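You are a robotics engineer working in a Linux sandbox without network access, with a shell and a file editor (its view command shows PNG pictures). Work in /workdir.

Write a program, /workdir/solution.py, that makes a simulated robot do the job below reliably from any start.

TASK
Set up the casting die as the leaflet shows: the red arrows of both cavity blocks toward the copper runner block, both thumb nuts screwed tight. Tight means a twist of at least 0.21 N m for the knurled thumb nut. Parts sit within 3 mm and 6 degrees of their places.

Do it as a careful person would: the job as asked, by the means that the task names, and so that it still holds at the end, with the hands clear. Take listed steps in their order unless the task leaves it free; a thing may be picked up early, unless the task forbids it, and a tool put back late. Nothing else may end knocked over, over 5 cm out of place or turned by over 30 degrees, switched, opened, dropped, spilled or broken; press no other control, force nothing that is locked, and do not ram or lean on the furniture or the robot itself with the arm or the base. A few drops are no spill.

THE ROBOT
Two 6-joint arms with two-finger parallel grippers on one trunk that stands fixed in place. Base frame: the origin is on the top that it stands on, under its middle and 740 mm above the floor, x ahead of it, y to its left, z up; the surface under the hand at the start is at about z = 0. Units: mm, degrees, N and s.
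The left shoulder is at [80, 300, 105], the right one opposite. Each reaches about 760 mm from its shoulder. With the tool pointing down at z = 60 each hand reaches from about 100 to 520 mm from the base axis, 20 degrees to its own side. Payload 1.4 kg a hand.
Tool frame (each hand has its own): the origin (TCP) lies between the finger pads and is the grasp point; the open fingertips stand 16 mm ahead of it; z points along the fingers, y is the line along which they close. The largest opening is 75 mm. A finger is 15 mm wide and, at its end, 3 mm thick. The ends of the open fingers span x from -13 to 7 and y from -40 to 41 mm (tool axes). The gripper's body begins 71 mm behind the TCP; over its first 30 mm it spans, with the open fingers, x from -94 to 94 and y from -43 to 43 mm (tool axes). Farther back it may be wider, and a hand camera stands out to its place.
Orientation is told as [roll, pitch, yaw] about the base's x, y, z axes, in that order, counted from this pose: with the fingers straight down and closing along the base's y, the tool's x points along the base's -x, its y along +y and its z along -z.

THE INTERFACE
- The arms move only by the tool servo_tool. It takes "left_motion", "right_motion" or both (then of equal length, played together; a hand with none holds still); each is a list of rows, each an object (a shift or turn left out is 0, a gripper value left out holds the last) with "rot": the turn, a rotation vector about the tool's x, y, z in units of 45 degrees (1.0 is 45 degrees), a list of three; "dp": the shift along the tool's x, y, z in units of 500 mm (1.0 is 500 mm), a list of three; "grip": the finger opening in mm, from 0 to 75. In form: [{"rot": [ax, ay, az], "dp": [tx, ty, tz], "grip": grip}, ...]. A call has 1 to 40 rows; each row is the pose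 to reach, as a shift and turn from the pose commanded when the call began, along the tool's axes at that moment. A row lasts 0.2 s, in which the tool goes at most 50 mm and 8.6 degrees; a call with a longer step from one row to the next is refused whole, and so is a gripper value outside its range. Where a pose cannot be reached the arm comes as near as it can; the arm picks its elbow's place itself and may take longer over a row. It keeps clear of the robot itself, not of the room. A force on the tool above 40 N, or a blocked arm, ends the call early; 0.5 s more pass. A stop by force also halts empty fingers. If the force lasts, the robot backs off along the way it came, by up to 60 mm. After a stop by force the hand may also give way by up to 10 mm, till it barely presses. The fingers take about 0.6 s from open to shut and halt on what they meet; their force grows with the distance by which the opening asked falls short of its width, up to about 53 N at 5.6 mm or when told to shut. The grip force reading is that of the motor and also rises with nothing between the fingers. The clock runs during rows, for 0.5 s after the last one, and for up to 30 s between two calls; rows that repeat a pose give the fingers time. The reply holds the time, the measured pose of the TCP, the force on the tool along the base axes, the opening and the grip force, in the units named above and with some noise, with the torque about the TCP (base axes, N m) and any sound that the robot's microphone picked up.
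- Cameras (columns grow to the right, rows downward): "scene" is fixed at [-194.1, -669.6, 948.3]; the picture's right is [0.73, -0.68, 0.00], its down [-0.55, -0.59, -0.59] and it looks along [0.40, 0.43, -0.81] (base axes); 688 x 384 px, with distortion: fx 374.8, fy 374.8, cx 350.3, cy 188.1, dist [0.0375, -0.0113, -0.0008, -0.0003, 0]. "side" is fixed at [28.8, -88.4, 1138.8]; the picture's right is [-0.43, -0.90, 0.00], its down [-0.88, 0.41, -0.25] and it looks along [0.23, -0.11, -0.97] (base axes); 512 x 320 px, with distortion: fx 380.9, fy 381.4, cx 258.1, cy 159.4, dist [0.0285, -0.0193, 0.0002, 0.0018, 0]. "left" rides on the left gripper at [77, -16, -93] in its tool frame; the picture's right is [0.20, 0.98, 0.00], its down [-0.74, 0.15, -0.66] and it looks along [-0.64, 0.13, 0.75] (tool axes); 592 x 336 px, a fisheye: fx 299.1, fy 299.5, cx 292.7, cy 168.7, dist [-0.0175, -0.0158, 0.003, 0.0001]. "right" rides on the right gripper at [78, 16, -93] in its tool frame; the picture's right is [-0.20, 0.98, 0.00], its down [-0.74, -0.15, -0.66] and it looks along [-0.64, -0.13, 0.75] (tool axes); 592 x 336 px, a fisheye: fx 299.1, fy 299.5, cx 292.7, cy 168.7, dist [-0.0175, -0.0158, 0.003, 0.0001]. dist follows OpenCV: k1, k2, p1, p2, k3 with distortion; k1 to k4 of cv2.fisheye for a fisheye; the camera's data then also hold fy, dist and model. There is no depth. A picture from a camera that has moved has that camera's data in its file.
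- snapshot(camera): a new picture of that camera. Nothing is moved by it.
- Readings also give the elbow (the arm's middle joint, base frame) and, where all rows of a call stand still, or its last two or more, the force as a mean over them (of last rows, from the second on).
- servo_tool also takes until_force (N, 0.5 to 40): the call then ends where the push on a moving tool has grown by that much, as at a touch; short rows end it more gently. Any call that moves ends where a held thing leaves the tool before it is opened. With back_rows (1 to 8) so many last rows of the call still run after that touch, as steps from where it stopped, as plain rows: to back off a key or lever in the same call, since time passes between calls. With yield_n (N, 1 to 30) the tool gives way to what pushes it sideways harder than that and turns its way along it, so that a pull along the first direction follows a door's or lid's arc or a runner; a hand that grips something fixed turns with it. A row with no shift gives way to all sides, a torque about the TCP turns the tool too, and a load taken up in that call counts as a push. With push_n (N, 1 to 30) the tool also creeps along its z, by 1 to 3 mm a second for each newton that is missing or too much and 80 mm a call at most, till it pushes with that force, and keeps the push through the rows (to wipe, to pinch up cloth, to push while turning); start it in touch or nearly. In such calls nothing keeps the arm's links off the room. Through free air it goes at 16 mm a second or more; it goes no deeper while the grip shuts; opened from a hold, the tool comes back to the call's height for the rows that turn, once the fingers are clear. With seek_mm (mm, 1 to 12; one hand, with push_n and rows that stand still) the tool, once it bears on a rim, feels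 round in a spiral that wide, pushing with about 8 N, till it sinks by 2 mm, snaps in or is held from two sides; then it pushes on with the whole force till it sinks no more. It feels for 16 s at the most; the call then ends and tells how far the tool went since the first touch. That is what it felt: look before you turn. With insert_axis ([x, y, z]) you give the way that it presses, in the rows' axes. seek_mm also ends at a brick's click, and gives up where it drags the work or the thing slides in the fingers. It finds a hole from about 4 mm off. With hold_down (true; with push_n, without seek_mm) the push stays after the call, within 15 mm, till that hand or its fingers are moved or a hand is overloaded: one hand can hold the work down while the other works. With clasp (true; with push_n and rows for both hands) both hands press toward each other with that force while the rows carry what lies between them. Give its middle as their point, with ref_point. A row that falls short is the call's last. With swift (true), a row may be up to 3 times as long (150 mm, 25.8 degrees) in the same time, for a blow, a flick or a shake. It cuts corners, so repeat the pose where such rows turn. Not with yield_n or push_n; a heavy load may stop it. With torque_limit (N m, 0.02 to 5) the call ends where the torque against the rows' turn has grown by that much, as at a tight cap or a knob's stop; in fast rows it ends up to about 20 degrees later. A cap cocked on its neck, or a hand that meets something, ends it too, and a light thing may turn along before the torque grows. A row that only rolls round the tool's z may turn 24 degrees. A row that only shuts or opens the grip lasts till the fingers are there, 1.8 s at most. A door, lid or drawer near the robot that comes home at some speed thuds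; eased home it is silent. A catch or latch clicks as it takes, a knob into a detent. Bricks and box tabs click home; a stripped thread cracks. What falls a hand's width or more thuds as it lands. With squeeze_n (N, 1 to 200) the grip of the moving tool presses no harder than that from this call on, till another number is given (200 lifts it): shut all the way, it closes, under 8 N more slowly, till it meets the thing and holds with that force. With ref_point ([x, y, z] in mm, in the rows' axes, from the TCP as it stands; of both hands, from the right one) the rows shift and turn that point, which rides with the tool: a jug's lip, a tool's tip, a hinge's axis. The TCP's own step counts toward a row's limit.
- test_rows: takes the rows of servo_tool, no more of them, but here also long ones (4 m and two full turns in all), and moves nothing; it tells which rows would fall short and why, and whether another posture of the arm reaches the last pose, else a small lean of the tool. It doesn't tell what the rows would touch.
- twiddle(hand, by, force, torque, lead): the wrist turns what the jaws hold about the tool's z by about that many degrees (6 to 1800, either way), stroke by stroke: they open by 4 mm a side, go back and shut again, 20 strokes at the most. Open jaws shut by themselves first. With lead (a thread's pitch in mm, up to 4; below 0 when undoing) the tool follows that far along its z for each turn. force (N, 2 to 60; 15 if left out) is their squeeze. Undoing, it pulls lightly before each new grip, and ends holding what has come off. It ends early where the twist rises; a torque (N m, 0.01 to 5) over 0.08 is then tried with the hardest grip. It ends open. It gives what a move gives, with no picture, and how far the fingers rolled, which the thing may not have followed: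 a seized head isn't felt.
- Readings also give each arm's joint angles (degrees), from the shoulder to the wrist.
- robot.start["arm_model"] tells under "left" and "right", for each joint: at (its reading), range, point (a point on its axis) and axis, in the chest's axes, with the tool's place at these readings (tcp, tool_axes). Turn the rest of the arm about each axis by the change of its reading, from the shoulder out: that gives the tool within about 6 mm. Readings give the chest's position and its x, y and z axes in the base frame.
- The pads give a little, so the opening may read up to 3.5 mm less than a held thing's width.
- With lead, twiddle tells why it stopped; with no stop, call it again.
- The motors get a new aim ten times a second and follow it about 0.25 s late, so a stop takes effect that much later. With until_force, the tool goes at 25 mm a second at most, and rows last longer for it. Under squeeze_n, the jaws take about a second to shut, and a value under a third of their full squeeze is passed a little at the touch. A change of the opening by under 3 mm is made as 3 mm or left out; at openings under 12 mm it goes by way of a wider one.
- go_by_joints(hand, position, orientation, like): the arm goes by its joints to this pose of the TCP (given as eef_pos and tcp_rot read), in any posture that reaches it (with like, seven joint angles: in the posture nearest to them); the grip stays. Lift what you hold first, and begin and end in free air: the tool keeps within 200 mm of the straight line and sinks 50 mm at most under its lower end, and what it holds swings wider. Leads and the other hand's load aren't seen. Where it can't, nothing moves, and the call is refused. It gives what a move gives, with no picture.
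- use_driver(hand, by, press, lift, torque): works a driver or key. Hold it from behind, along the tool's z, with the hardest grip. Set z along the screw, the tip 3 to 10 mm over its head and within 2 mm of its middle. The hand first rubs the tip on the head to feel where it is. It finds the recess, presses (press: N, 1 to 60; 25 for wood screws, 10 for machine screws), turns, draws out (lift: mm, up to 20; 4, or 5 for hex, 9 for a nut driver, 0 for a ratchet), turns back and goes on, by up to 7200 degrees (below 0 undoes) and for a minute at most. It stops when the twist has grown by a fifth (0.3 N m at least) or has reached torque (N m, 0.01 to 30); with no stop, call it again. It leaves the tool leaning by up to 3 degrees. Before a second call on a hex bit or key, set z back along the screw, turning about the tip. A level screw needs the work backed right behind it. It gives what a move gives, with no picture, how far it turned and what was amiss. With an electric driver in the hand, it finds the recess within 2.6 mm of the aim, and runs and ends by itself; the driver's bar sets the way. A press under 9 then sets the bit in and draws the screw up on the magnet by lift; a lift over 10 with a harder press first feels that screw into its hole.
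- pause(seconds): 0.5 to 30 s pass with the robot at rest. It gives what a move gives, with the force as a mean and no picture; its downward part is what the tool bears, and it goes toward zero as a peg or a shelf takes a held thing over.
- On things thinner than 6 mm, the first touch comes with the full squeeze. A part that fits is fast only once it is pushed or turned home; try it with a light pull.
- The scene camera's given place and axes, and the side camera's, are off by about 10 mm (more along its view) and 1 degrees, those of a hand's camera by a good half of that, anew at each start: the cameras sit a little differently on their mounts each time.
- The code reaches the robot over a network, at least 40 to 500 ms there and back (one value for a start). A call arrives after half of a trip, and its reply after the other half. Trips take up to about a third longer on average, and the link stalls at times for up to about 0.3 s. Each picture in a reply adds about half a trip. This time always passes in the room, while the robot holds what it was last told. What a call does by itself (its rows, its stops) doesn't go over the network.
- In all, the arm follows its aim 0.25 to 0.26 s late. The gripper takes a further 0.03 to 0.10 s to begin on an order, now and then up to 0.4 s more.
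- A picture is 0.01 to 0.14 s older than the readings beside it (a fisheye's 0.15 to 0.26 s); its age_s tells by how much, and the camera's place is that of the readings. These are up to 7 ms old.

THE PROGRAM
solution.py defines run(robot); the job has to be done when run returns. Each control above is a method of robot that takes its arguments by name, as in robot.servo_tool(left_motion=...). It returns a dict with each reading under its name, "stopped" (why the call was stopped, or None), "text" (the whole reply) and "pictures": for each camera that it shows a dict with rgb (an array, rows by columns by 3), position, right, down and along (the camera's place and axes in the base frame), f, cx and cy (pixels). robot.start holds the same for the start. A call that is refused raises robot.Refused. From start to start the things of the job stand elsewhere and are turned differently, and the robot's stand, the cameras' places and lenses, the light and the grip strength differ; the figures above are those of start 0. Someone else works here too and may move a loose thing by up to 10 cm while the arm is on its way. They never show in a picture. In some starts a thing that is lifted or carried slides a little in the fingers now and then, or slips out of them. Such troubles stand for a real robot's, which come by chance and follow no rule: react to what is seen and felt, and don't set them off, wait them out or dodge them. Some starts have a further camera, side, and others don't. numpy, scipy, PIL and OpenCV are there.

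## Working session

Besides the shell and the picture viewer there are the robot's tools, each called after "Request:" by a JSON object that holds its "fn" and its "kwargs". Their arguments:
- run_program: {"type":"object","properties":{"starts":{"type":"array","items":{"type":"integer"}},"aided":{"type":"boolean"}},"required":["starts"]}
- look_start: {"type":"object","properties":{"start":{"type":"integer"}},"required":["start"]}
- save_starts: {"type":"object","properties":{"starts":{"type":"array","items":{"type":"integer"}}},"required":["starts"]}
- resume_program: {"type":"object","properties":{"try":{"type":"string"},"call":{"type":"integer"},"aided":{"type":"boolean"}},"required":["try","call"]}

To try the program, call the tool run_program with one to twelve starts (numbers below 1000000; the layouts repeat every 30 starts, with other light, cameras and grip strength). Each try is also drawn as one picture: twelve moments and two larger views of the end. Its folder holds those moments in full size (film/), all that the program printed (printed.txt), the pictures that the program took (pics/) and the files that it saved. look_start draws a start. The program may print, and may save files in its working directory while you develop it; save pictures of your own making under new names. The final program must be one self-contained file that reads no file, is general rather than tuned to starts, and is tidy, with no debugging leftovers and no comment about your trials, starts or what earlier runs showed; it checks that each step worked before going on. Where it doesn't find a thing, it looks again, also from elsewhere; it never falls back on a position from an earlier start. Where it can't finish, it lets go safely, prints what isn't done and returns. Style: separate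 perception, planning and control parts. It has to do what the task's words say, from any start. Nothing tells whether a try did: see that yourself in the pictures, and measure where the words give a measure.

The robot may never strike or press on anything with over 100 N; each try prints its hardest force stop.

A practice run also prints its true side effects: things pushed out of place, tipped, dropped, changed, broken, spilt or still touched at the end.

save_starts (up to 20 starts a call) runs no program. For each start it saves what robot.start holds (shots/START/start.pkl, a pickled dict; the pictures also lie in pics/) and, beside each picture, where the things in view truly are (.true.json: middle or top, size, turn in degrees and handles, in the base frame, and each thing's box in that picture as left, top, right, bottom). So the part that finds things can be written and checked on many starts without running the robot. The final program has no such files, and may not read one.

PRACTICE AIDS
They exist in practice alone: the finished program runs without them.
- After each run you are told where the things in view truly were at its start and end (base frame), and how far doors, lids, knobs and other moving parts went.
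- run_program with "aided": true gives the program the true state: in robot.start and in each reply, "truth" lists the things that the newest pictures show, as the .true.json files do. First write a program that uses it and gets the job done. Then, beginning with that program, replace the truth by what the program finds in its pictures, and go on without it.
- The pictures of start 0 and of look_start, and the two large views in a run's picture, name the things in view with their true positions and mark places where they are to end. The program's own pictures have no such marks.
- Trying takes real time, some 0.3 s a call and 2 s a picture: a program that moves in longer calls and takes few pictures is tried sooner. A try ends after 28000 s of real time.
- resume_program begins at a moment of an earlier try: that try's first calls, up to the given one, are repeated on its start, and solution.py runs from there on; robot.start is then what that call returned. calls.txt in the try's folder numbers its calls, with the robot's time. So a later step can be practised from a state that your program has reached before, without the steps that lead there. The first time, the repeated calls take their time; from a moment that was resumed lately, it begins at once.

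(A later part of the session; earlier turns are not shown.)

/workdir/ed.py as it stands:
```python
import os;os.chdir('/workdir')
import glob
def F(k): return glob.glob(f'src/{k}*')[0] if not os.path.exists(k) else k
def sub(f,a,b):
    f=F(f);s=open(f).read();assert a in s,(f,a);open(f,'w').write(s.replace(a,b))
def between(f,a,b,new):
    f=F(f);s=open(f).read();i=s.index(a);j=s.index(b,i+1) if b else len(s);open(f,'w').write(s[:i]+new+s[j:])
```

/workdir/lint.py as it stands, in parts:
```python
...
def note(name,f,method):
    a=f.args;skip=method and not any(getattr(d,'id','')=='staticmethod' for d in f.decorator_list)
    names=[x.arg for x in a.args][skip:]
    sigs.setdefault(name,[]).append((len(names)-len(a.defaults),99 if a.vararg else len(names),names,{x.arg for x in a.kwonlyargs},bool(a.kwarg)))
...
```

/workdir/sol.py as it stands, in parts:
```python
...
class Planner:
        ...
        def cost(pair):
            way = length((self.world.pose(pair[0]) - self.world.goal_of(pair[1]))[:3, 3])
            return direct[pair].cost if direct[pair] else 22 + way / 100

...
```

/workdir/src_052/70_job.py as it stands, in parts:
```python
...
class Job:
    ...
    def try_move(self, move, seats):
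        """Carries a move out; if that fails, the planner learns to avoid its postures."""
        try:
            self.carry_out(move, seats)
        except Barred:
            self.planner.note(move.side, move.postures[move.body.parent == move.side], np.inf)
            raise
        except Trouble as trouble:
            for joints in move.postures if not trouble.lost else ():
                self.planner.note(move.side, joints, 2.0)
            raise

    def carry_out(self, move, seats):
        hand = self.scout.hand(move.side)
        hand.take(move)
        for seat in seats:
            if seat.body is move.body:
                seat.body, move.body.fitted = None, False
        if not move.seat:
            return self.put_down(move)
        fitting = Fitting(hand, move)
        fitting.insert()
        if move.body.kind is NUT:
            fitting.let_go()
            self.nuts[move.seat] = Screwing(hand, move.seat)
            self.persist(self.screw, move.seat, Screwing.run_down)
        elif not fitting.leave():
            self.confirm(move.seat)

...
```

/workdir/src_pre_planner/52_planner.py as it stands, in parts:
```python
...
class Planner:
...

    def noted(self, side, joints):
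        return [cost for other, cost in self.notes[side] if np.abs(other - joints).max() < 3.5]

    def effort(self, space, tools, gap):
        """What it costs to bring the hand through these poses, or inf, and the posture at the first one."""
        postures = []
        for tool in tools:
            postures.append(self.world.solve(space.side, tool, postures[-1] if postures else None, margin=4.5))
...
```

View /workdir/v/f.png

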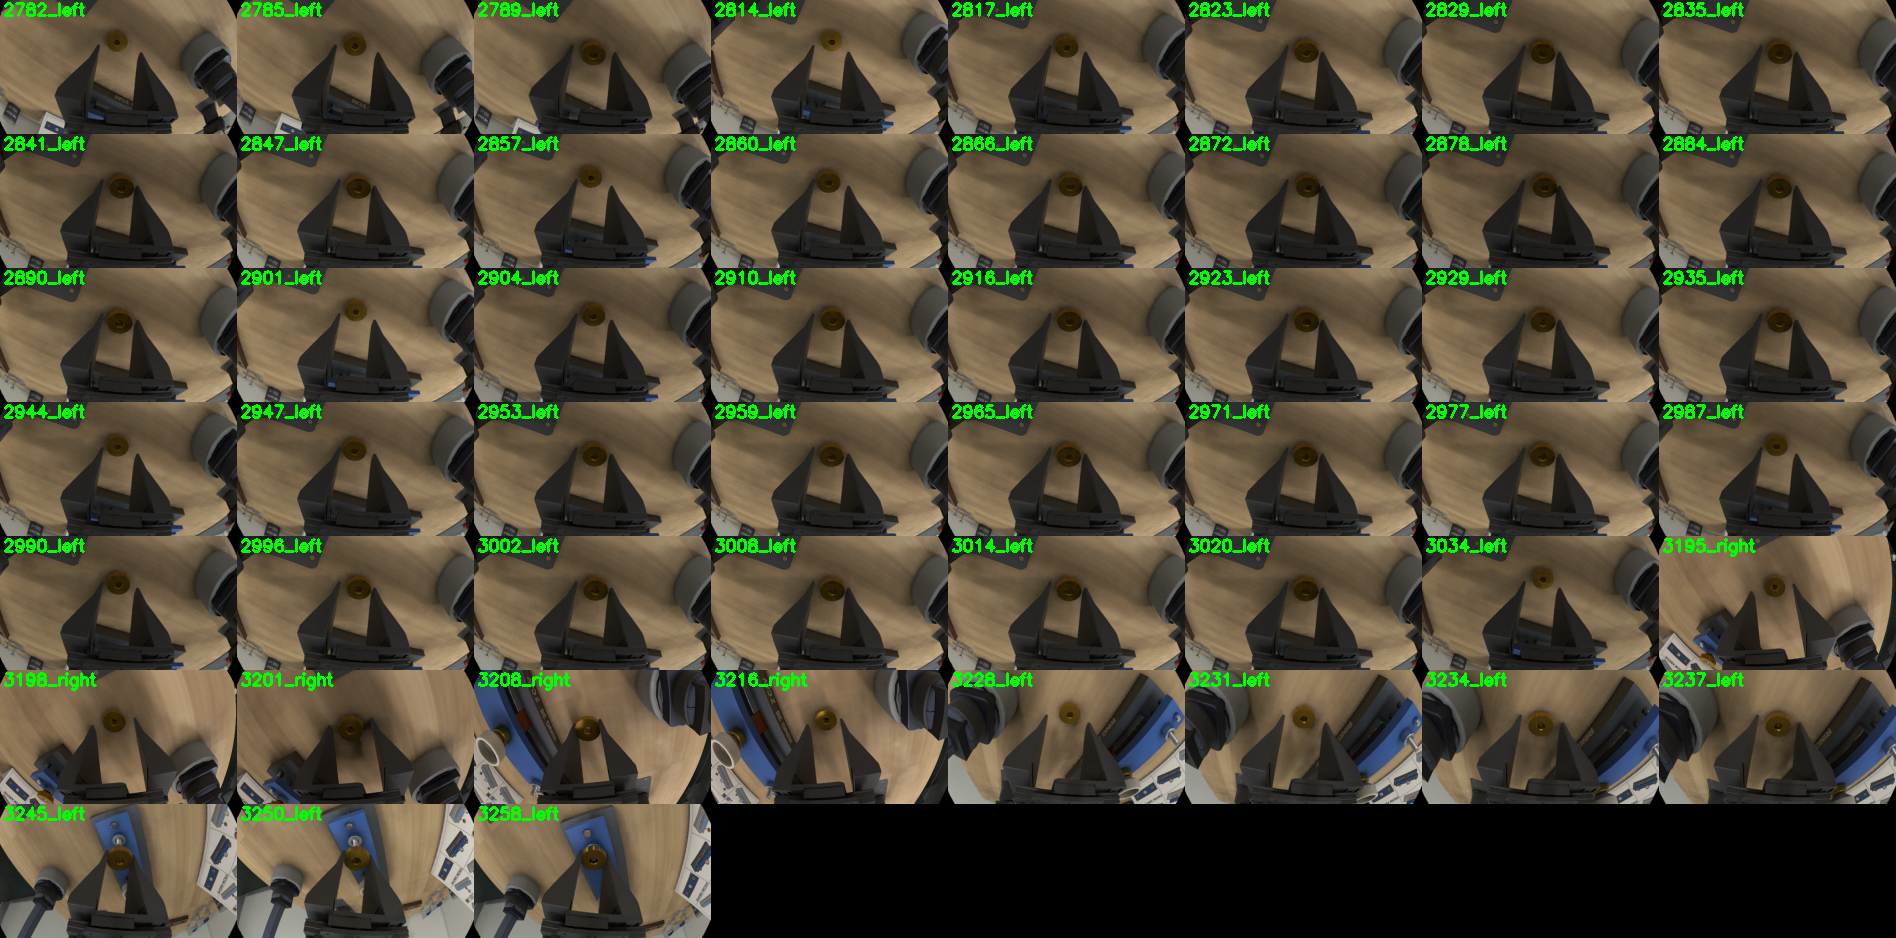

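```bash
cd /workdir && cat src/52_planner.py; grep -n "gravity" src/*.py; grep -h "Trouble" runs/05*/printed.txt runs/04[3-9]*/printed.txt | sed 's/left\|right/X/' | sort | uniq -c | sort -rn | head -40
```

```text
# ======================================================================================
# Planning: grasps
# ======================================================================================

PITCHES = (0, -10, 10, -20, 20, -30, 30, -37, 37, -42)
MOST_SLANT = 38.0
FINGERTIP_ENDS = np.array([-4.4, 6.7])    # along the tool's x


def toppled(pose):
    return 20 < tilt_of(pose)


def next_rests(kind, pose):
    """The rests that one turn brings a toppled body to, on its way to stand."""
    return kind.sides if tilt_of(pose) > 135 else [STANDING]


def grasp_of(kind, closing, pitch, lean=0.0):
    """The tool's pose in a standing body's frame. A pitched hand holds it higher, by as much as the fingertips dip."""
    dip = heading(abs(pitch)) @ (kind.bite, FINGERTIP_ENDS[1]) - kind.bite
    return (shift(z=kind.grip_height + max(dip - 0.5, 0)) @ turn(z=closing) @ turn(x=lean) @ tool_attitude(0, pitch)
            @ shift(z=kind.bite - FINGERTIP))


def turning_grasp(kind, closing, pitch):
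    """A grasp in which a body can be turned over: the fingertips keep off every side that it may lie on."""
    attitude = tool_attitude(closing, pitch)
    point = np.array([0, 0, kind.grip_height]) if kind.round else kind.middle
    across, ahead = attitude[:3, 0], attitude[:3, 2]
    to_sides = np.array(kind.size) / 2 - np.sign(ahead) * (point - kind.middle) - 2

    def bite(aside):
        ends = np.outer(aside + FINGERTIP_ENDS, across * np.sign(ahead)).max(axis=0)
        return min(kind.bite, *((to_sides - ends)[abs(ahead) > 0.1] / abs(ahead[abs(ahead) > 0.1])))

    aside = max((-1.15, -3.3, 1.0), key=bite)
    return shift(*point) @ attitude @ shift(aside, 0, bite(aside) - FINGERTIP)


def closings_of(kind):
    return np.arange(0, kind.period, 90) if not kind.round and kind.size[0] < OPEN - 5 else kind.closings


# The grasps to choose from, each with a cost of its own and the least that its slant will add to that.

@lru_cache
def fitting_grasps(kind):
    return [(grasp_of(kind, closing, pitch), 0.0, abs(pitch) / 12)
            for pitch, closing in itertools.product(PITCHES[:1 if kind is NUT else None], kind.closings)]


@lru_cache
def plain_grasps(kind):
    return [(grasp_of(kind, closing, pitch), 3.0 * (closing not in kind.closings), abs(pitch) / 12)
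            for pitch, closing in itertools.product(PITCHES, closings_of(kind))]


@lru_cache
def awkward_grasps(kind):
    """Grasps that are steeply pitched or not square to the body, for one that can't be reached otherwise."""
    askew = itertools.product((0,) if kind.round else (0, 15, -15), (0, 12, -12))
    grasps = [(grasp_of(kind, closing + twist, pitch, lean), (abs(twist) + abs(lean)) / 6, abs(pitch) / 12)
              for (twist, lean), pitch, closing in itertools.product(askew, PITCHES + (42, -46, 46), closings_of(kind))]
    return [each for each in grasps if width_across(kind, each[0]) < OPEN - 5]


@lru_cache
def turning_grasps(kind):
    pitches = [pitch for pitch in np.arange(-180, 180, 7.5) if abs(pitch) <= 90 or not kind.reversible]
    return [(turning_grasp(kind, closing, pitch), 3.0 * (closing not in kind.closings), 0.0)
            for pitch, closing in itertools.product(sorted(pitches, key=abs), closings_of(kind))]


def pinches(kind, pose):
    """Grasps deep down and across a body in any way. They only serve to take it out of a corner."""
    upright = abs(pose[2, 2]) > 0.7
    yaws = [0] if upright and kind.round else np.arange(0, 360, 22.5)
    grasps = []
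    for pitch, yaw in itertools.product((0, -15, 15, -30, 30, -42), yaws):
        level = inverse(pose) @ turn(z=yaw + yaw_of(pose if upright else pose @ turn(y=90)))
        corners = apply(inverse(level), kind.shape.corners)
        low, high = corners.min(axis=0), corners.max(axis=0)
        cos, sin = heading(abs(pitch))
        bite = ((high[2] - low[2]) / 2 - 3 - np.ptp(FINGERTIP_ENDS) / 2 * sin) / cos
        grasp = (level @ shift(*(low + high) / 2) @ tool_attitude(0, pitch)
                 @ shift(-FINGERTIP_ENDS.mean(), 0, bite - FINGERTIP))
        if bite > 1.5 and high[1] - low[1] < OPEN - 5:
            grasps.append((grasp, abs((yaw + 45) % 90 - 45) / 3, abs(pitch) / 12))
    return grasps


def skew_of(kind, grasp):
    """By how much the line along which the fingers close is not square to the body's sides."""
    line = np.abs(grasp[:2, 1])
    return np.arccos(min(length(line) if kind.round else line.max(), 1)) / RAD


def width_across(kind, grasp):
    skew = skew_of(kind, grasp)
    if skew > 20:
        return np.ptp(kind.shape.corners @ grasp[:3, 1])
    cos, sin = heading(skew)
    return (kind.size[np.abs(grasp[:2, 1]).argmax()] + np.ptp(FINGERTIP_ENDS) * sin) / cos


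def fingertips(tool):
    return apply(tool, [(x, 0, FINGERTIP) for x in FINGERTIP_ENDS])


def depth_of(kind, pose, grasp):
    """How far the fingertips reach below a body's top."""
    return apply(pose, kind.shape.corners)[:, 2].max() - fingertips(pose @ grasp)[:, 2].min()


def lift_for(kind, pose, grasp):
    return max(42.0 if kind is PILLAR else 32.0, depth_of(kind, pose, grasp) + 14)


def tipped(kind, pose, grasp):
    """The pose in which a body is let go of: short of its rest, if that spares the hand a steep slant."""
    tool = pose @ grasp
    slant = np.arctan2(tool[2, 0], -tool[2, 2]) / RAD
    spared = np.clip(slant - np.clip(slant, -MOST_SLANT, MOST_SLANT), -kind.tipping, kind.tipping)
    return kind.on_floor(tool @ turn(y=-spared) @ inverse(grasp)) if spared else pose


# ======================================================================================
# Planning: moves
# ======================================================================================


@dataclass
class Move:
    """A body's way to a goal in one grip."""
    body: Body
    side: str
    grasp: np.ndarray            # the tool's pose in the body's frame
    goal: np.ndarray
    spin: np.ndarray             # the turn at the goal that makes no difference to the body's looks
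    opening: float
    seat: Seat
    cost: float = 0.0
    strain: float = 0.0          # the part of the cost that falls at the goal
    postures: tuple = ()         # the arm's, at both ends

    @property
    def width(self):
        return width_across(self.body.kind, self.grasp)

    @property
    def askew(self):
        return skew_of(self.body.kind, self.grasp) > 3

    def holds_at(self, gap):
        """Whether fingers that have closed to this gap hold the body; one that is taken askew may turn in them."""
        least, most = (min(self.body.kind.size), self.width + 2) if self.askew else (self.width, self.width)
        return least - 4.5 < gap < most + 2


def cheapest(moves):
    return min(filter(None, moves), key=lambda move: move.cost, default=None)


class Planner:
    """Chooses the arm and the grasp for each part, and free places where a part can change hands.

    `hampering(side, joints, gap)` tells what the robot's guard against meeting itself costs at a posture.
    """

    def __init__(self, world, bench, parked, hampering):
        self.world, self.bench, self.parked, self.hampering = world, bench, parked, hampering
        self.notes = {side: [] for side in SIDES}
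        self.known = {}

    def note(self, side, joints, cost):
        """Keeps in mind that there was a trouble at a posture."""
        self.notes[side].append((joints, cost))

    def toll(self, side, joints, gap):
        """What the guard and earlier troubles add to a posture's cost."""
        noted = sum(cost for other, cost in self.notes[side] if np.abs(other - joints).max() < 3.5)
        return noted if noted == np.inf else noted + self.hampering(side, joints, gap)

    def recall(self, key, work):
        """Works a thing out only once while a move is being chosen."""
            self.known[key] = work()

    def effort(self, space, tools, gap):
        """What it costs to bring the hand through these poses, and the postures at both ends; inf if it can't."""
        postures = []
        for tool in tools:
            postures.append(self.world.solve(space.side, tool, postures[-1] if postures else None, margin=4.5))
            if postures[-1] is None:
                return np.inf, ()
        ends, cramp = (postures[0], postures[-1]), 0.0
        for joints in ends:
            room, below = space.room(joints, gap)
            if min(room, below) < 1.5:
                return np.inf, ()
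            cramp = max(cramp, 12 / room + max(0, 5 - below) / 2 + max(0, 12 - space.chain.slack(joints)) ** 2 / 30)
        joints, tool = postures[0], tools[0]
        reach = space.chain.radius(tool[:3, 3]) / 200 + max(0, 74 - joints[2]) / 5 + max(0, joints[2] - 120) ** 2 / 100
        return cramp + reach + (180 - tilt_of(tool)) / 24 + abs(tool[2, 1]) * 15 + abs(joints[5]) / 200, ends

    def best_way(self, body, side, grasps, gap, pose, seat=None, leaving=False):
        """Of like grasps, the cheapest for taking a body at a pose or `leaving` it there: cost, posture and grasp."""
        def tools(grasp):
            if seat:
                return [pose @ shift(*point) @ grasp for point in [(0, 0, 0), *seat.lane[::-1]]]
            tool = (tipped(body.kind, pose, grasp) if leaving else pose) @ grasp
            return [tool, shift(z=lift_for(body.kind, pose, grasp)) @ tool]

        def choose():
            space = self.recall((body, side), lambda: Space(self.world, self.bench, side, body, self.parked))
            options = [(*self.effort(space, tools(grasp), gap), grasp) for grasp in grasps
                       if abs((pose @ grasp)[2, 1]) < 0.25 and (pose @ grasp)[2, 2] < (-0.45 if leaving else -0.66)]
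            best = (np.inf, None, None)
            for cost, ends, grasp in sorted(options, key=lambda option: option[0]):
                for joints in ends:
                    cost += self.toll(side, joints, gap) if cost < best[0] else 0
                if cost < best[0]:
                    best = (cost, ends[0], grasp)
            return best

        return self.recall((body, side, grasps[0].tobytes(), gap, pose.tobytes(), seat, leaving), choose)

    def direct(self, body, pose, goal, grasps, seat=None):
        """The best move that takes a body from a pose to a goal in one of these grasps, or None."""
        kind, best = body.kind, None
        for side in sorted(SIDES, key=lambda side: self.world.chains[side].radius(pose[:3, 3])):
            for spare, (grasp, cost, slant) in itertools.product((20, 11), grasps):
                cost, bound = cost + (spare < 20), best.cost if best else np.inf
                if cost + slant + 3 > bound:
                    continue
                width, alike = width_across(kind, grasp), kind.spins @ grasp
                opening = min(width + spare, OPEN)
                taking, start, take = self.best_way(body, side, alike, opening, pose)
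                if cost + taking + 1.5 < bound:
                    strain, end, leave = self.best_way(body, side, alike, width + 10, goal, seat, leaving=True)
                    if cost + taking + strain < bound:
                        best = Move(body, side, take, goal, leave @ inverse(take), opening, seat,
                                    cost + taking + strain, strain, (start, end))
        return best

    def to_seat(self, body, pose, seat):
        """The move that takes a body from a pose straight to a seat, or None. Only a pillar need not stand for it."""
        if toppled(pose) and body.kind is not PILLAR:
            return None
        grasps = (turning_grasps if toppled(pose) else fitting_grasps)(body.kind)
        return self.direct(body, pose, self.world.goal_of(seat), grasps, seat)

    def free_places(self, body, toward, count):
        """Places on the bare bench with room round them, those near a point first."""
        reach = length(body.kind.size) / 2
        places = self.bench.bare(reach + 15)[:, :2]
        others = np.vstack([apply(self.world.pose(other), other.kind.shape.probes)
                            for other in self.world.bodies if other is not body] + [self.world.trunk.probes])
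        places = places[places[:, 0] > 60]
        room = KDTree(others[:, :2]).query(places)[0] - reach
        places, room = places[room > 18], room[room > 18]
        chosen = []
        for index in np.argsort(np.linalg.norm(places - toward[:2], axis=1) - 4 * np.minimum(room, 45)):
            if len(chosen) < count and all(length(places[index] - other) > 45 for other in chosen):
                chosen.append(places[index])
        return chosen

    def poses_at(self, kind, rest, place):
        """The poses in which a body may be laid on a place in one of its rests."""
        ahead = self.world.chains["left" if place[1] > 0 else "right"].bearing(place)
        yaws = np.arange(0, 360, 90) if any(rest) else [0] if kind.round else np.arange(0, kind.period, 45)
        return [kind.resting(rest, *place[:2], ahead + yaw) for yaw in yaws]

    def sites(self, body, rests, toward, count):
        return (self.poses_at(body.kind, rest, place)
                for rest in rests for place in self.free_places(body, toward, count))

    def via(self, body, grasps, sites, onward):
        """The best move to the first of these sites that will do; `onward` tells what is left to pay after a move."""
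        for site in sites:
            moves = [self.direct(body, self.world.pose(body), goal, grasps) for goal in site]
            move = cheapest(replace(move, cost=move.cost + onward(move)) for move in moves if move)
            if move and move.cost < np.inf:
                return move
        return None

    def relay(self, body, seat, grasps, most_strain=np.inf, rest=STANDING):
        """A move to a free place from which the body can be taken to its seat, or None."""
        def onward(first):
            second = self.to_seat(body, first.goal, seat)
            return second.cost if second and second.strain < most_strain else np.inf

        toward = np.array([230.0, (self.world.pose(body)[1, 3] + 2 * self.world.goal_of(seat)[1, 3]) / 3])
        return self.via(body, grasps, self.sites(body, [rest], toward, 14), onward)

    def beside(self, body):
        """A handy point for the arm on a body's side of the bench."""
        return np.array([280.0, np.clip(self.world.pose(body)[1, 3], -450, 450)])

    def aside(self, body, grasps, away=40, rests=(STANDING,)):
        """A move that sets a body on a free place some way from where it is, or None."""
        def onward(move):
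            return 0 if move.strain < 12 and length((move.goal - self.world.pose(body))[:2, 3]) >= away else np.inf

        return self.via(body, grasps, self.sites(body, rests, self.beside(body), 8), onward)

    def turning_cost(self, move):
        """What it costs to turn a body nearer to upright on the place where a move leaves it."""
        kind, place = move.body.kind, apply(move.goal, move.body.kind.middle)
        if not toppled(move.goal):
            return 0.0
        turns = (self.direct(move.body, move.goal, goal, turning_grasps(kind))
                 for rest in next_rests(kind, move.goal) for goal in self.poses_at(kind, rest, place))
        return min((each.cost for each in turns if each), default=np.inf)

    def righting(self, body, seat):
        """A move that turns a toppled body nearer to upright, or else lays it so that the next move can; or None."""
        kind, grasps, rests = body.kind, turning_grasps(body.kind), next_rests(body.kind, self.world.pose(body))
        if kind is PILLAR:
            return self.relay(body, seat, grasps, rest=kind.rests[0])
        return (self.aside(body, grasps, 0, rests)
                or self.via(body, grasps, self.sites(body, rests, self.world.middle(body), 1), lambda move: 0)
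                or self.via(body, grasps, self.sites(body, kind.rests[1:], self.beside(body), 8), self.turning_cost))

    def set_down(self, body, side, taken_from):
        """A move that sets a held body on a free place, or else back where it was taken from.

        If it has slid far up between the fingers, it is let go of just above that place.
        """
        self.known = {}
        kind, tool = body.kind, self.world.pose(side)
        grasp = inverse(self.world.pose(body)) @ tool
        gap, moves = width_across(kind, grasp) + 10, []
        sites = self.sites(body, dict.fromkeys([STANDING, *kind.rests]), tool[:3, 3], 25)
        for site in itertools.chain(sites, [[taken_from]]):
            for goal in site:
                goal = shift(z=np.clip(2.5 - fingertips(goal @ grasp)[:, 2].min(), 0, 8)) @ goal
                cost, _, leave = self.best_way(body, side, kind.spins @ grasp, gap, goal, leaving=True)
                if cost < np.inf:
                    moves.append(Move(body, side, grasp, goal, leave @ inverse(grasp), OPEN, None, cost))
            if moves and cheapest(moves).cost < 14:
                break
        if not moves:
            raise Trouble(f"there is no place to set the {kind.name} down")
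        return cheapest(moves)

    def neighbours(self, body, within):
        """The loose bodies near a body, the nearest first."""
        surface = KDTree(apply(self.world.pose(body), body.kind.shape.probes))
        gaps = {other: surface.query(apply(self.world.pose(other), other.kind.shape.probes))[0].min()
                for other in self.world.bodies if other is not body and other.kind in LOOSE and not other.fitted}
        return sorted((other for other in gaps if gaps[other] < within), key=gaps.get)

    def out_of_the_way(self, body):
        return self.aside(body, (turning_grasps if toppled(self.world.pose(body)) else plain_grasps)(body.kind))

    def out_of_a_corner(self, body):
        """A move to a free place for a body that the usual grasps don't get at, or None."""
        kind, pose = body.kind, self.world.pose(body)
        sites = self.sites(body, kind.rests, self.beside(body), 8)
        return (not toppled(pose) and self.aside(body, awkward_grasps(kind))
                or self.via(body, pinches(kind, pose), sites, self.turning_cost))

    def transfer(self, pillar, seat, direct):
        """A move of the fitted pillar to the free seat, if the loose one gets to the other seat much more easily."""
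        pose, fitted = self.world.pose(pillar), [body for body in self.world.of_kind(PILLAR) if body.fitted]
        if not fitted or (direct and direct.cost < 9):
            return None
        move = self.to_seat(fitted[0], self.world.pose(fitted[0]), seat)
        if move and direct:
            refill = self.to_seat(pillar, pose, replace(seat, x=-seat.x))
            return move if refill and refill.cost < direct.cost and move.strain < direct.strain - 2 else None
        return move

    def toward(self, body, seat, direct):
        """The next move of a body toward a seat: the direct one, unless the arm would work under needless strain."""
        kind, goal = body.kind, self.world.goal_of(seat)
        if toppled(self.world.pose(body)):
            return direct or self.righting(body, seat)
        for rider in self.neighbours(body, 25) if kind is PLATE else []:
            if self.world.bottom(rider) > PLATE.size[2] / 2:
                return self.out_of_the_way(rider) or self.out_of_a_corner(rider)
        if kind is PILLAR:
            return self.transfer(body, seat, direct) or direct or self.relay(body, seat, plain_grasps(kind))
        easiest = direct and self.to_seat(body, goal, seat)
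        if direct and (not easiest or direct.strain < easiest.strain + 3):
            return direct
        return self.relay(body, seat, plain_grasps(kind), direct.strain - 2 if direct else np.inf) or direct

    def next_move(self, bodies, seats):
        """The next move toward filling one of these seats with one of these bodies."""
        self.known = {}
        direct = {(body, seat): self.to_seat(body, self.world.pose(body), seat)
                  for body, seat in itertools.product(bodies, seats)}

        def cost(pair):
            way = length((self.world.pose(pair[0]) - self.world.goal_of(pair[1]))[:3, 3])
            return direct[pair].cost if direct[pair] else 22 + way / 100

        pairs = min((list(zip(bodies, order)) for order in itertools.permutations(seats, len(bodies))),
                    key=lambda pairs: sum(map(cost, pairs)))
        ranked = sorted(direct, key=lambda pair: (pair not in pairs, cost(pair)))
        moves = itertools.chain(
            (self.toward(*pair, direct[pair]) for pair in ranked),
            (self.out_of_the_way(neighbour) for body in bodies for neighbour in self.neighbours(body, 20)),
            map(self.out_of_a_corner, bodies),
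            (self.out_of_the_way(neighbour) for body in bodies for neighbour in self.neighbours(body, 60)))
        move = next(filter(None, moves), None)
        if not move:
            self.notes = {side: [] for side in SIDES}
            raise Baffled(f"no way is found to take the {bodies[0].kind.name} to its place", bodies[0])
        return move
src/00_head.py:28:    gravity = 1.0
src/00_head.py:37:    gravity = 0.25
src/00_head.py:42:    gravity = 2.0
src/70_job.py:47:                trouble, patience = caught, patience - caught.gravity
     35 Trouble: the X arm fell short of a pose
     30 Trouble: the X arm would meet the robot itself
     24 Trouble: forced drop
     13 Trouble: the cavity block isn't where it was
     12 Trouble: the cavity block slipped out of the hand
     11 Trouble: the cover block slipped out of the hand
     10 Trouble: the cover block isn't where it was
      9 Trouble: the slot core slipped out of the hand
      9 Trouble: the copper runner block isn't where it was
      7 Trouble: the thumb nut slipped out of the hand
      7 Trouble: the slot core isn't where it was
      6 Trouble: there is no place to set the clamp plate down
      6 Trouble: the thick washer slipped out of the hand
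      6 Trouble: the slot core doesn't get to its place
      5 Trouble: there is no place to set the slot core down
      5 Trouble: the sprue bush slipped out of the hand
      5 Trouble: the pouring cone isn't where it was
      5 Trouble: the X hand doesn't get to the thumb nut
      4 Trouble: there is no free way for the X arm
      4 Trouble: the thick washer isn't seen in the hand
      4 Trouble: the guide pillar slipped out of the hand
      3 Trouble: the thumb nut isn't where it was
      3 Trouble: the thick washer isn't where it was
      3 Trouble: the copper runner block doesn't go in
      3 Trouble: the clamp plate slipped out of the hand
      3 Trouble: the X hand doesn't get to the cover block
      2 Trouble: the thick washer doesn't go in
      2 Trouble: the pouring cone slipped out of the hand
      2 Trouble: the copper runner block slipped out of the hand
      2 Trouble: the X hand doesn't get to the cavity block
      1 Trouble: the sprue bush doesn't go in
      1 Trouble: the slot core isn't seen in the hand
      1 Trouble: the slot core doesn't go in
      1 Trouble: the guide pillar isn't seen in the hand
      1 Trouble: the guide pillar doesn't go in
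      1 Trouble: the fingers closed to 0.0 mm on the slot core
      1 Trouble: the cover block isn't in its seat
      1 Trouble: the clamp plate doesn't go in
      1 Trouble: the X hand doesn't get to the thick washer
      1 Trouble: the X hand doesn't get to the sprue bush
```

```bash
cd /workdir && cat src/66_screwing.py; cat dev/noscrew.py; sed -n 1,60p src/00_head.py
```

```text
# ======================================================================================
# Control: screwing a nut down
# ======================================================================================

THREAD_PITCH = 1.25
ROLL_STEP = 7.0
ROUND_NUT = NUT.size[0] + 14        # the opening in which the fingers come and go
LIGHT_SQUEEZE, HARD_SQUEEZE = 11, 46
TIGHT, SURELY_TIGHT = 0.21, 0.32    # N m


class Screwing:
    """Turns a nut that is on its stud, stroke by stroke.

    The pads slip round the nut at about 0.01 N m for each newton of squeeze, so they act as a clutch.
    """

    def __init__(self, hand, seat):
        self.hand, self.arm, self.world, self.seat, self.nut = hand, hand.arm, hand.world, seat, seat.body
        self.twist = 0.0

    @property
    def frame(self):
        return self.world.goal_of(self.seat)

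    @property
    def height(self):
        return (inverse(self.frame) @ self.world.pose(self.nut))[2, 3]

    def tool_for(self, yaw, lift=0.0):
        return self.frame @ shift(z=self.height + lift - 2) @ grasp_of(NUT, yaw, 0)

    def sweep(self):
        """The yaws and postures of the longest clockwise stroke round the nut."""
        side, space = self.hand.side, Space(self.world, self.hand.bench, self.hand.side, self.nut)
        ahead = self.arm.chain.bearing(self.frame[:3, 3]) - yaw_of(self.frame)
        runs = [[]]
        for yaw in ahead + np.arange(128, -129, -ROLL_STEP):
            joints = self.world.solve(side, self.tool_for(yaw), runs[-1][-1][1] if runs[-1] else None, margin=5)
            if joints is not None and space.room(joints, ROUND_NUT)[0] > 3 and self.arm.hampering(joints) < np.inf:
                runs[-1].append((yaw, joints))
            else:
                runs.append([])
        longest = max(runs, key=len)
        if len(longest) < 5:
            raise Trouble(f"the {side} hand has no room to turn the nut")
        return [yaw for yaw, _ in longest], [joints for _, joints in longest]

    @property
    def at_nut(self):
        return length((self.world.pose(self.hand.side) - self.tool_for(0))[:3, 3]) < 12

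    def look(self):
        self.world.shake(self.nut, np.array([0, 0, 1.0, 0, 0, 0]))
        self.hand.look(self.nut)

    def reach(self):
        """Brings the open fingers round the nut."""
        self.hand.open_to(ROUND_NUT)
        yaws, _ = self.sweep()
        yaw = yaws[len(yaws) // 2]
        self.hand.fly(self.hand.posture_for(self.tool_for(yaw, 36), near=False), ROUND_NUT)
        self.look()
        self.hand.settle(self.tool_for(yaw, 22))
        self.look()
        self.hand.settle(self.tool_for(yaw))

    def leave(self):
        if self.at_nut:
            self.hand.ease(shift(z=36) @ self.world.pose(self.hand.side), stride=4, fading=2)

    def wind_back(self):
        """Turns the open hand to the start of a stroke; returns the stroke's postures."""
        _, postures = self.sweep()
        nearest = np.abs(np.array(postures) - self.arm.goal).max(axis=1).argmin()
        self.hand.check(self.arm.travel(postures[nearest::-1], stride=6.1 * ROLL_STEP))
        self.hand.settle()
        self.look()
        return postures

    def turn(self, postures):
        """Turns through these postures; returns the twist that is felt at the end, or None if the pads let go."""
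        finished = self.arm.travel(postures[1:], push=DOWN, stride=6.1 * ROLL_STEP)
        self.hand.sync()
        if not finished:
            return None
        lag = self.arm.goal - self.arm.joints + self.arm.give(self.arm.goal, DOWN)
        by_lag = STIFFNESS * lag @ (postures[-1] - postures[-2]) / ROLL_STEP
        return (by_lag + self.arm.torque[2] - JOINT_FRICTION_TORQUE) / 2

    def let_go(self):
        self.hand.check(self.arm.grip(NUT.size[0] + 11))

    def stroke(self):
        """One light stroke; returns how far that takes a free nut down."""
        postures = self.wind_back()
        self.hand.check(self.arm.grip(0, LIGHT_SQUEEZE))
        self.turn(postures)
        self.let_go()
        return (len(postures) - 1) * ROLL_STEP / 360 * THREAD_PITCH

    def run_down(self):
        """Runs the nut down to just above its washer."""
        spare = self.height + 6
        while self.height > 2.1:
            spare -= self.stroke()
            if spare < 0:
                raise Trouble("the nut doesn't run down")

    def snug(self):
        self.look()
        left = self.height + 0.6
        while left > 0:
            left -= self.stroke()

    def tighten(self):
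        """Turns with a hard grip till a firm twist is felt twice."""
        felt = []
        for squeeze in (HARD_SQUEEZE,) * 3 + (FULL_SQUEEZE,) * 3:
            postures = self.wind_back()
            self.hand.check(self.arm.grip(0, squeeze))
            for first in range(0, len(postures) - 3, 3):
                twist = self.turn(postures[first:first + 4])
                if twist is None:
                    break
                felt.append(twist)
                self.twist = sorted([0.0] + felt[-4:])[-2]
                if self.twist > SURELY_TIGHT:
                    break
            self.let_go()
            if self.twist > SURELY_TIGHT:
                return
        if self.twist < TIGHT:
            raise Trouble("the nut doesn't get tight")
Screwing.run_down=Screwing.snug=Screwing.tighten=lambda s:None
def _screw(s,seat,action):
    if action is Screwing.run_down and s.nuts[seat].at_nut: L('  sweep',len(s.nuts[seat].sweep()[0]));s.nuts[seat].leave()
Job.screw=_screw
"""Sets up the casting die as the leaflet shows, with two soft-jointed arms and their hand cameras.

The file has these parts:
  geometry    poses and twists
  models      the shapes of the parts and of the hand, the arm's kinematics
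  perception  finding things in pictures; one filter that holds their places and the arms' errors
  planning    grasps, free paths and places to put a part down
  control     moving the arms in spite of their friction, gripping, fitting and screwing
  job         the leaflet's steps, each one checked

Units are mm, degrees and N. Poses are 4 x 4 matrices; a twist is a shift and a rotation vector.
"""
import contextlib
import itertools
import re
from dataclasses import dataclass, replace
from functools import cached_property, lru_cache, partial

import cv2
import numpy as np
from scipy.spatial import ConvexHull, KDTree
from scipy.spatial.distance import cdist
from scipy.spatial.transform import Rotation


class Trouble(Exception):
    """A step did not go as planned; `lost` is a body whose place is no longer known."""
    gravity = 1.0

    def __init__(self, message, lost=None):
        super().__init__(message)
        self.lost = lost


class Barred(Trouble):
    """There is no room for a move, or the robot's guard against meeting itself doesn't allow it."""
    gravity = 0.25


class Baffled(Trouble):
    """There is no plan, unless a fresh look shows that things lie otherwise."""
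    gravity = 2.0


class Stuck(Trouble):
    """A trouble that another try would not mend."""
```

```bash
cd /workdir && cat src/64_fitting.py; cat dev/x11.py
```

```text
# ======================================================================================
# Control: fitting a part into the die
# ======================================================================================

JOSTLED = np.array([0.3, 0.3, 0, 0, 0, 0.15])
AIMS_BEYOND = (0, 0, 2.5, -2.5, 0, 4, -4, 0)    # for each attempt; a seat's distance is what a picture tells worst


class Fitting:
    """Brings the part that a hand holds into its seat."""

    def __init__(self, hand, move):
        self.hand, self.world, self.body, self.seat, self.spin = hand, hand.world, move.body, move.seat, move.spin
        self.die, self.bias = self.world.die, np.zeros(2)

    @property
    def frame(self):
        return shift(*self.bias) @ self.world.goal_of(self.seat)

    def tool_for(self, pose):
        return self.hand.holding(self.frame @ pose @ self.spin)

    def offset(self):
        """The twist by which the part is off its seat."""
        return to_twist(inverse(self.frame) @ self.world.pose(self.body) @ inverse(self.spin))

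    def hover_for(self, stages):
        first = stages[0]
        x = self.seat.lane[-1][0] or first.place[0]
        return Stage((x, first.place[1], self.seat.lane[-1][2]), first.lean).pose

    def ways(self):
        """The variants of the seat's stages that the arm can play, the roomiest first."""
        hand, rated = self.hand, []
        space = Space(self.world, hand.bench, hand.side)
        for variant in self.seat.variants:
            for share in (1.0, 0.6, 0.0):
                stages = [stage.mapped(variant, share) for stage in self.seat.stages]
                postures = [self.world.solve(hand.side, self.tool_for(pose), hand.arm.goal, margin=3.5)
                            for pose in (self.hover_for(stages), stages[0].pose)]
                if all(joints is not None for joints in postures):
                    room = min(*space.room(postures[1], hand.arm.gap), 8)
                    if room > 1 or not share:
                        rated.append((30 * share + room + min(hand.arm.chain.slack(postures[0]), 15) / 3, stages))
                        break
        return [stages for _, stages in sorted(rated, key=lambda pair: -pair[0])[:4]]

    def approach(self):
        hand = self.hand
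        hand.fly(hand.posture_for(self.tool_for(shift(*self.seat.lane[0])), near=False))
        self.world.shake(self.die, JOSTLED)
        hand.see_load(self.die)
        hand.settle(*(self.tool_for(shift(*point)) for point in self.seat.lane[:-1]), stride=4)

    def attempt(self, stages):
        """One try at the fit; returns whether the part went in."""
        hand, hover = self.hand, self.hover_for(stages)
        hand.ease(self.tool_for(shift(*self.seat.lane[-1])), stride=3, fading=0)
        for _ in range(3):
            hand.settle(self.tool_for(hover))
            hand.see_load(self.die)
            if np.all(np.abs(self.offset() - to_twist(hover))[:3] < (1.2, 1.2, 2.5)):
                break
        for stage in stages:
            hand.ease(self.tool_for(stage.pose), push=self.frame[:3, :3] @ stage.push, stay=stage.stay, stride=2,
                      fading=2 * (stage is stages[-1]))
            if stage is stages[-1]:
                hand.see_load(self.die)
            if self.offset()[2] > stage.ceiling:
                return False
        return length(self.offset()[:2]) < 3

    def insert(self):
        self.approach()
        sight = (self.frame - self.world.camera(self.hand.side)[0])[:2, 3]
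        for beyond, stages in zip(AIMS_BEYOND, itertools.cycle(self.ways())):
            self.bias = beyond * sight / length(sight)
            with contextlib.suppress(Barred):
                if self.attempt(stages):
                    return
        raise Trouble(f"the {self.body.kind.name} doesn't go in")

    def let_go(self):
        height = self.offset()[2] if self.body.kind is NUT else 0.0
        self.bias = np.zeros(2)
        self.hand.release()
        self.world.fit(self.body, self.seat, height)

    def leave(self):
        """Lets go and draws back; returns whether the part is seen in its place."""
        hand, out = self.hand, self.tool_for(shift(z=self.seat.lane[0][2]))
        self.let_go()
        hand.ease(out, stride=4, fading=2)
        return hand.look(self.body).get(self.body, True)
# practice only: lets go of some parts on the way, to try the recovery
_plan={}
def _drop(hand,when):
    if not _plan:
        st=_R[0].start;rng=np.random.default_rng(int(abs(st['left_eef_pos'][0]*10+st['right_eef_pos'][1]*1000+st['left_eef_pos'][2]*100000)))
        kinds=[COPPER,CAVITY,CORE,COVER,PILLAR,BUSH,CONE,WASHER,NUT,PLATE]
        for i in rng.choice(10,3,replace=False,p=np.array([1,1,1,1,1,1,1,1,1,.4])/9.4): _plan[kinds[i].name]=rng.choice(['lift','lane','hover'],p=[.5,.2,.3])
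        L('PLAN',_plan);_plan['x']=0
    if hand.load and _plan.get(hand.load.kind.name)==when:
        _plan[hand.load.kind.name]=None;L(_n(),'DROP',hand.load.kind.name,when,_fl(hand.world.middle(hand.load)));print('DROP',hand.load.kind.name,when)
        hand.arm.grip(hand.arm.gap+6);hand.arm.grip(0);hand.check(True)
_wrap(Hand,'take',lambda s,r,m:_drop(s,'lift'))
_wrap(Fitting,'approach',lambda s,r:_drop(s.hand,'lane'))
_settle=Hand.settle
_inatt=[False]
_att=Fitting.attempt
def _attempt(s,st):
    _inatt[0]=True
    try: return _att(s,st)
    finally: _inatt[0]=False
Fitting.attempt=_attempt
_wrap(Hand,'settle',lambda s,r,*a,**k:_inatt[0] and _drop(s,'hover'))
```

```bash
cd /workdir && python3 - <<'E'
from ed import *
sub('52','''    def toll(self, side, joints, gap):
        """What the guard and earlier troubles add to a posture's cost."""
        noted = sum(cost for other, cost in self.notes[side] if np.abs(other - joints).max() < 3.5)
''','''    def noted(self, side, joints):
        return sum(cost for other, cost in self.notes[side] if np.abs(other - joints).max() < 3.5)

    def toll(self, side, joints, gap):
        """What the guard and earlier troubles add to a posture's cost."""
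        noted = self.noted(side, joints)
''')
between('70','''        """Carries a move out; if that fails''','''    def carry_out''','''        """Carries a move out; if that fails, the planner learns to avoid its postures."""
        start, end = move.postures
        try:
            self.carry_out(move, seats)
        except Trouble as trouble:
            held = move.body.parent == move.side
            if isinstance(trouble, Barred):
                self.planner.note(move.side, end if held else start, np.inf)
            elif not trouble.lost:
                self.planner.note(move.side, start, np.inf if self.planner.noted(move.side, start) and not held else 2.0)
                self.planner.note(move.side, end, 2.0)
            raise

''')
E
sed -n '/def try_move/,/def carry_out/p' src/70_job.py; python3 build.py final; python3 lint.py | grep -v foreign
```

```text
    def try_move(self, move, seats):
        """Carries a move out; if that fails, the planner learns to avoid its postures."""
        start, end = move.postures
        try:
            self.carry_out(move, seats)
        except Trouble as trouble:
            held = move.body.parent == move.side
            if isinstance(trouble, Barred):
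                self.planner.note(move.side, end if held else start, np.inf)
            elif not trouble.lost:
                self.planner.note(move.side, start, np.inf if self.planner.noted(move.side, start) and not held else 2.0)
                self.planner.note(move.side, end, 2.0)
            raise

    def carry_out(self, move, seats):
undefined set()
unused {'run'}
attrs never read set()
long 1 lines 3228
```

```bash
cd /workdir && python3 - <<'E'
from ed import *
sub('70','''                self.planner.note(move.side, start, np.inf if self.planner.noted(move.side, start) and not held else 2.0)
''','''                missed_again = not held and self.planner.noted(move.side, start)
                self.planner.note(move.side, start, np.inf if missed_again else 2.0)
''')
E
python3 build.py final; python3 lint.py | grep -v foreign; cp runs/052_start1012/solution.py /tmp/final_052.py; python3 build.py dev/rec.py dev/dbg.py dev/noscrew.py dev/x11.py
```

```text
undefined set()
unused {'run'}
attrs never read set()
long 0 lines 3229
```

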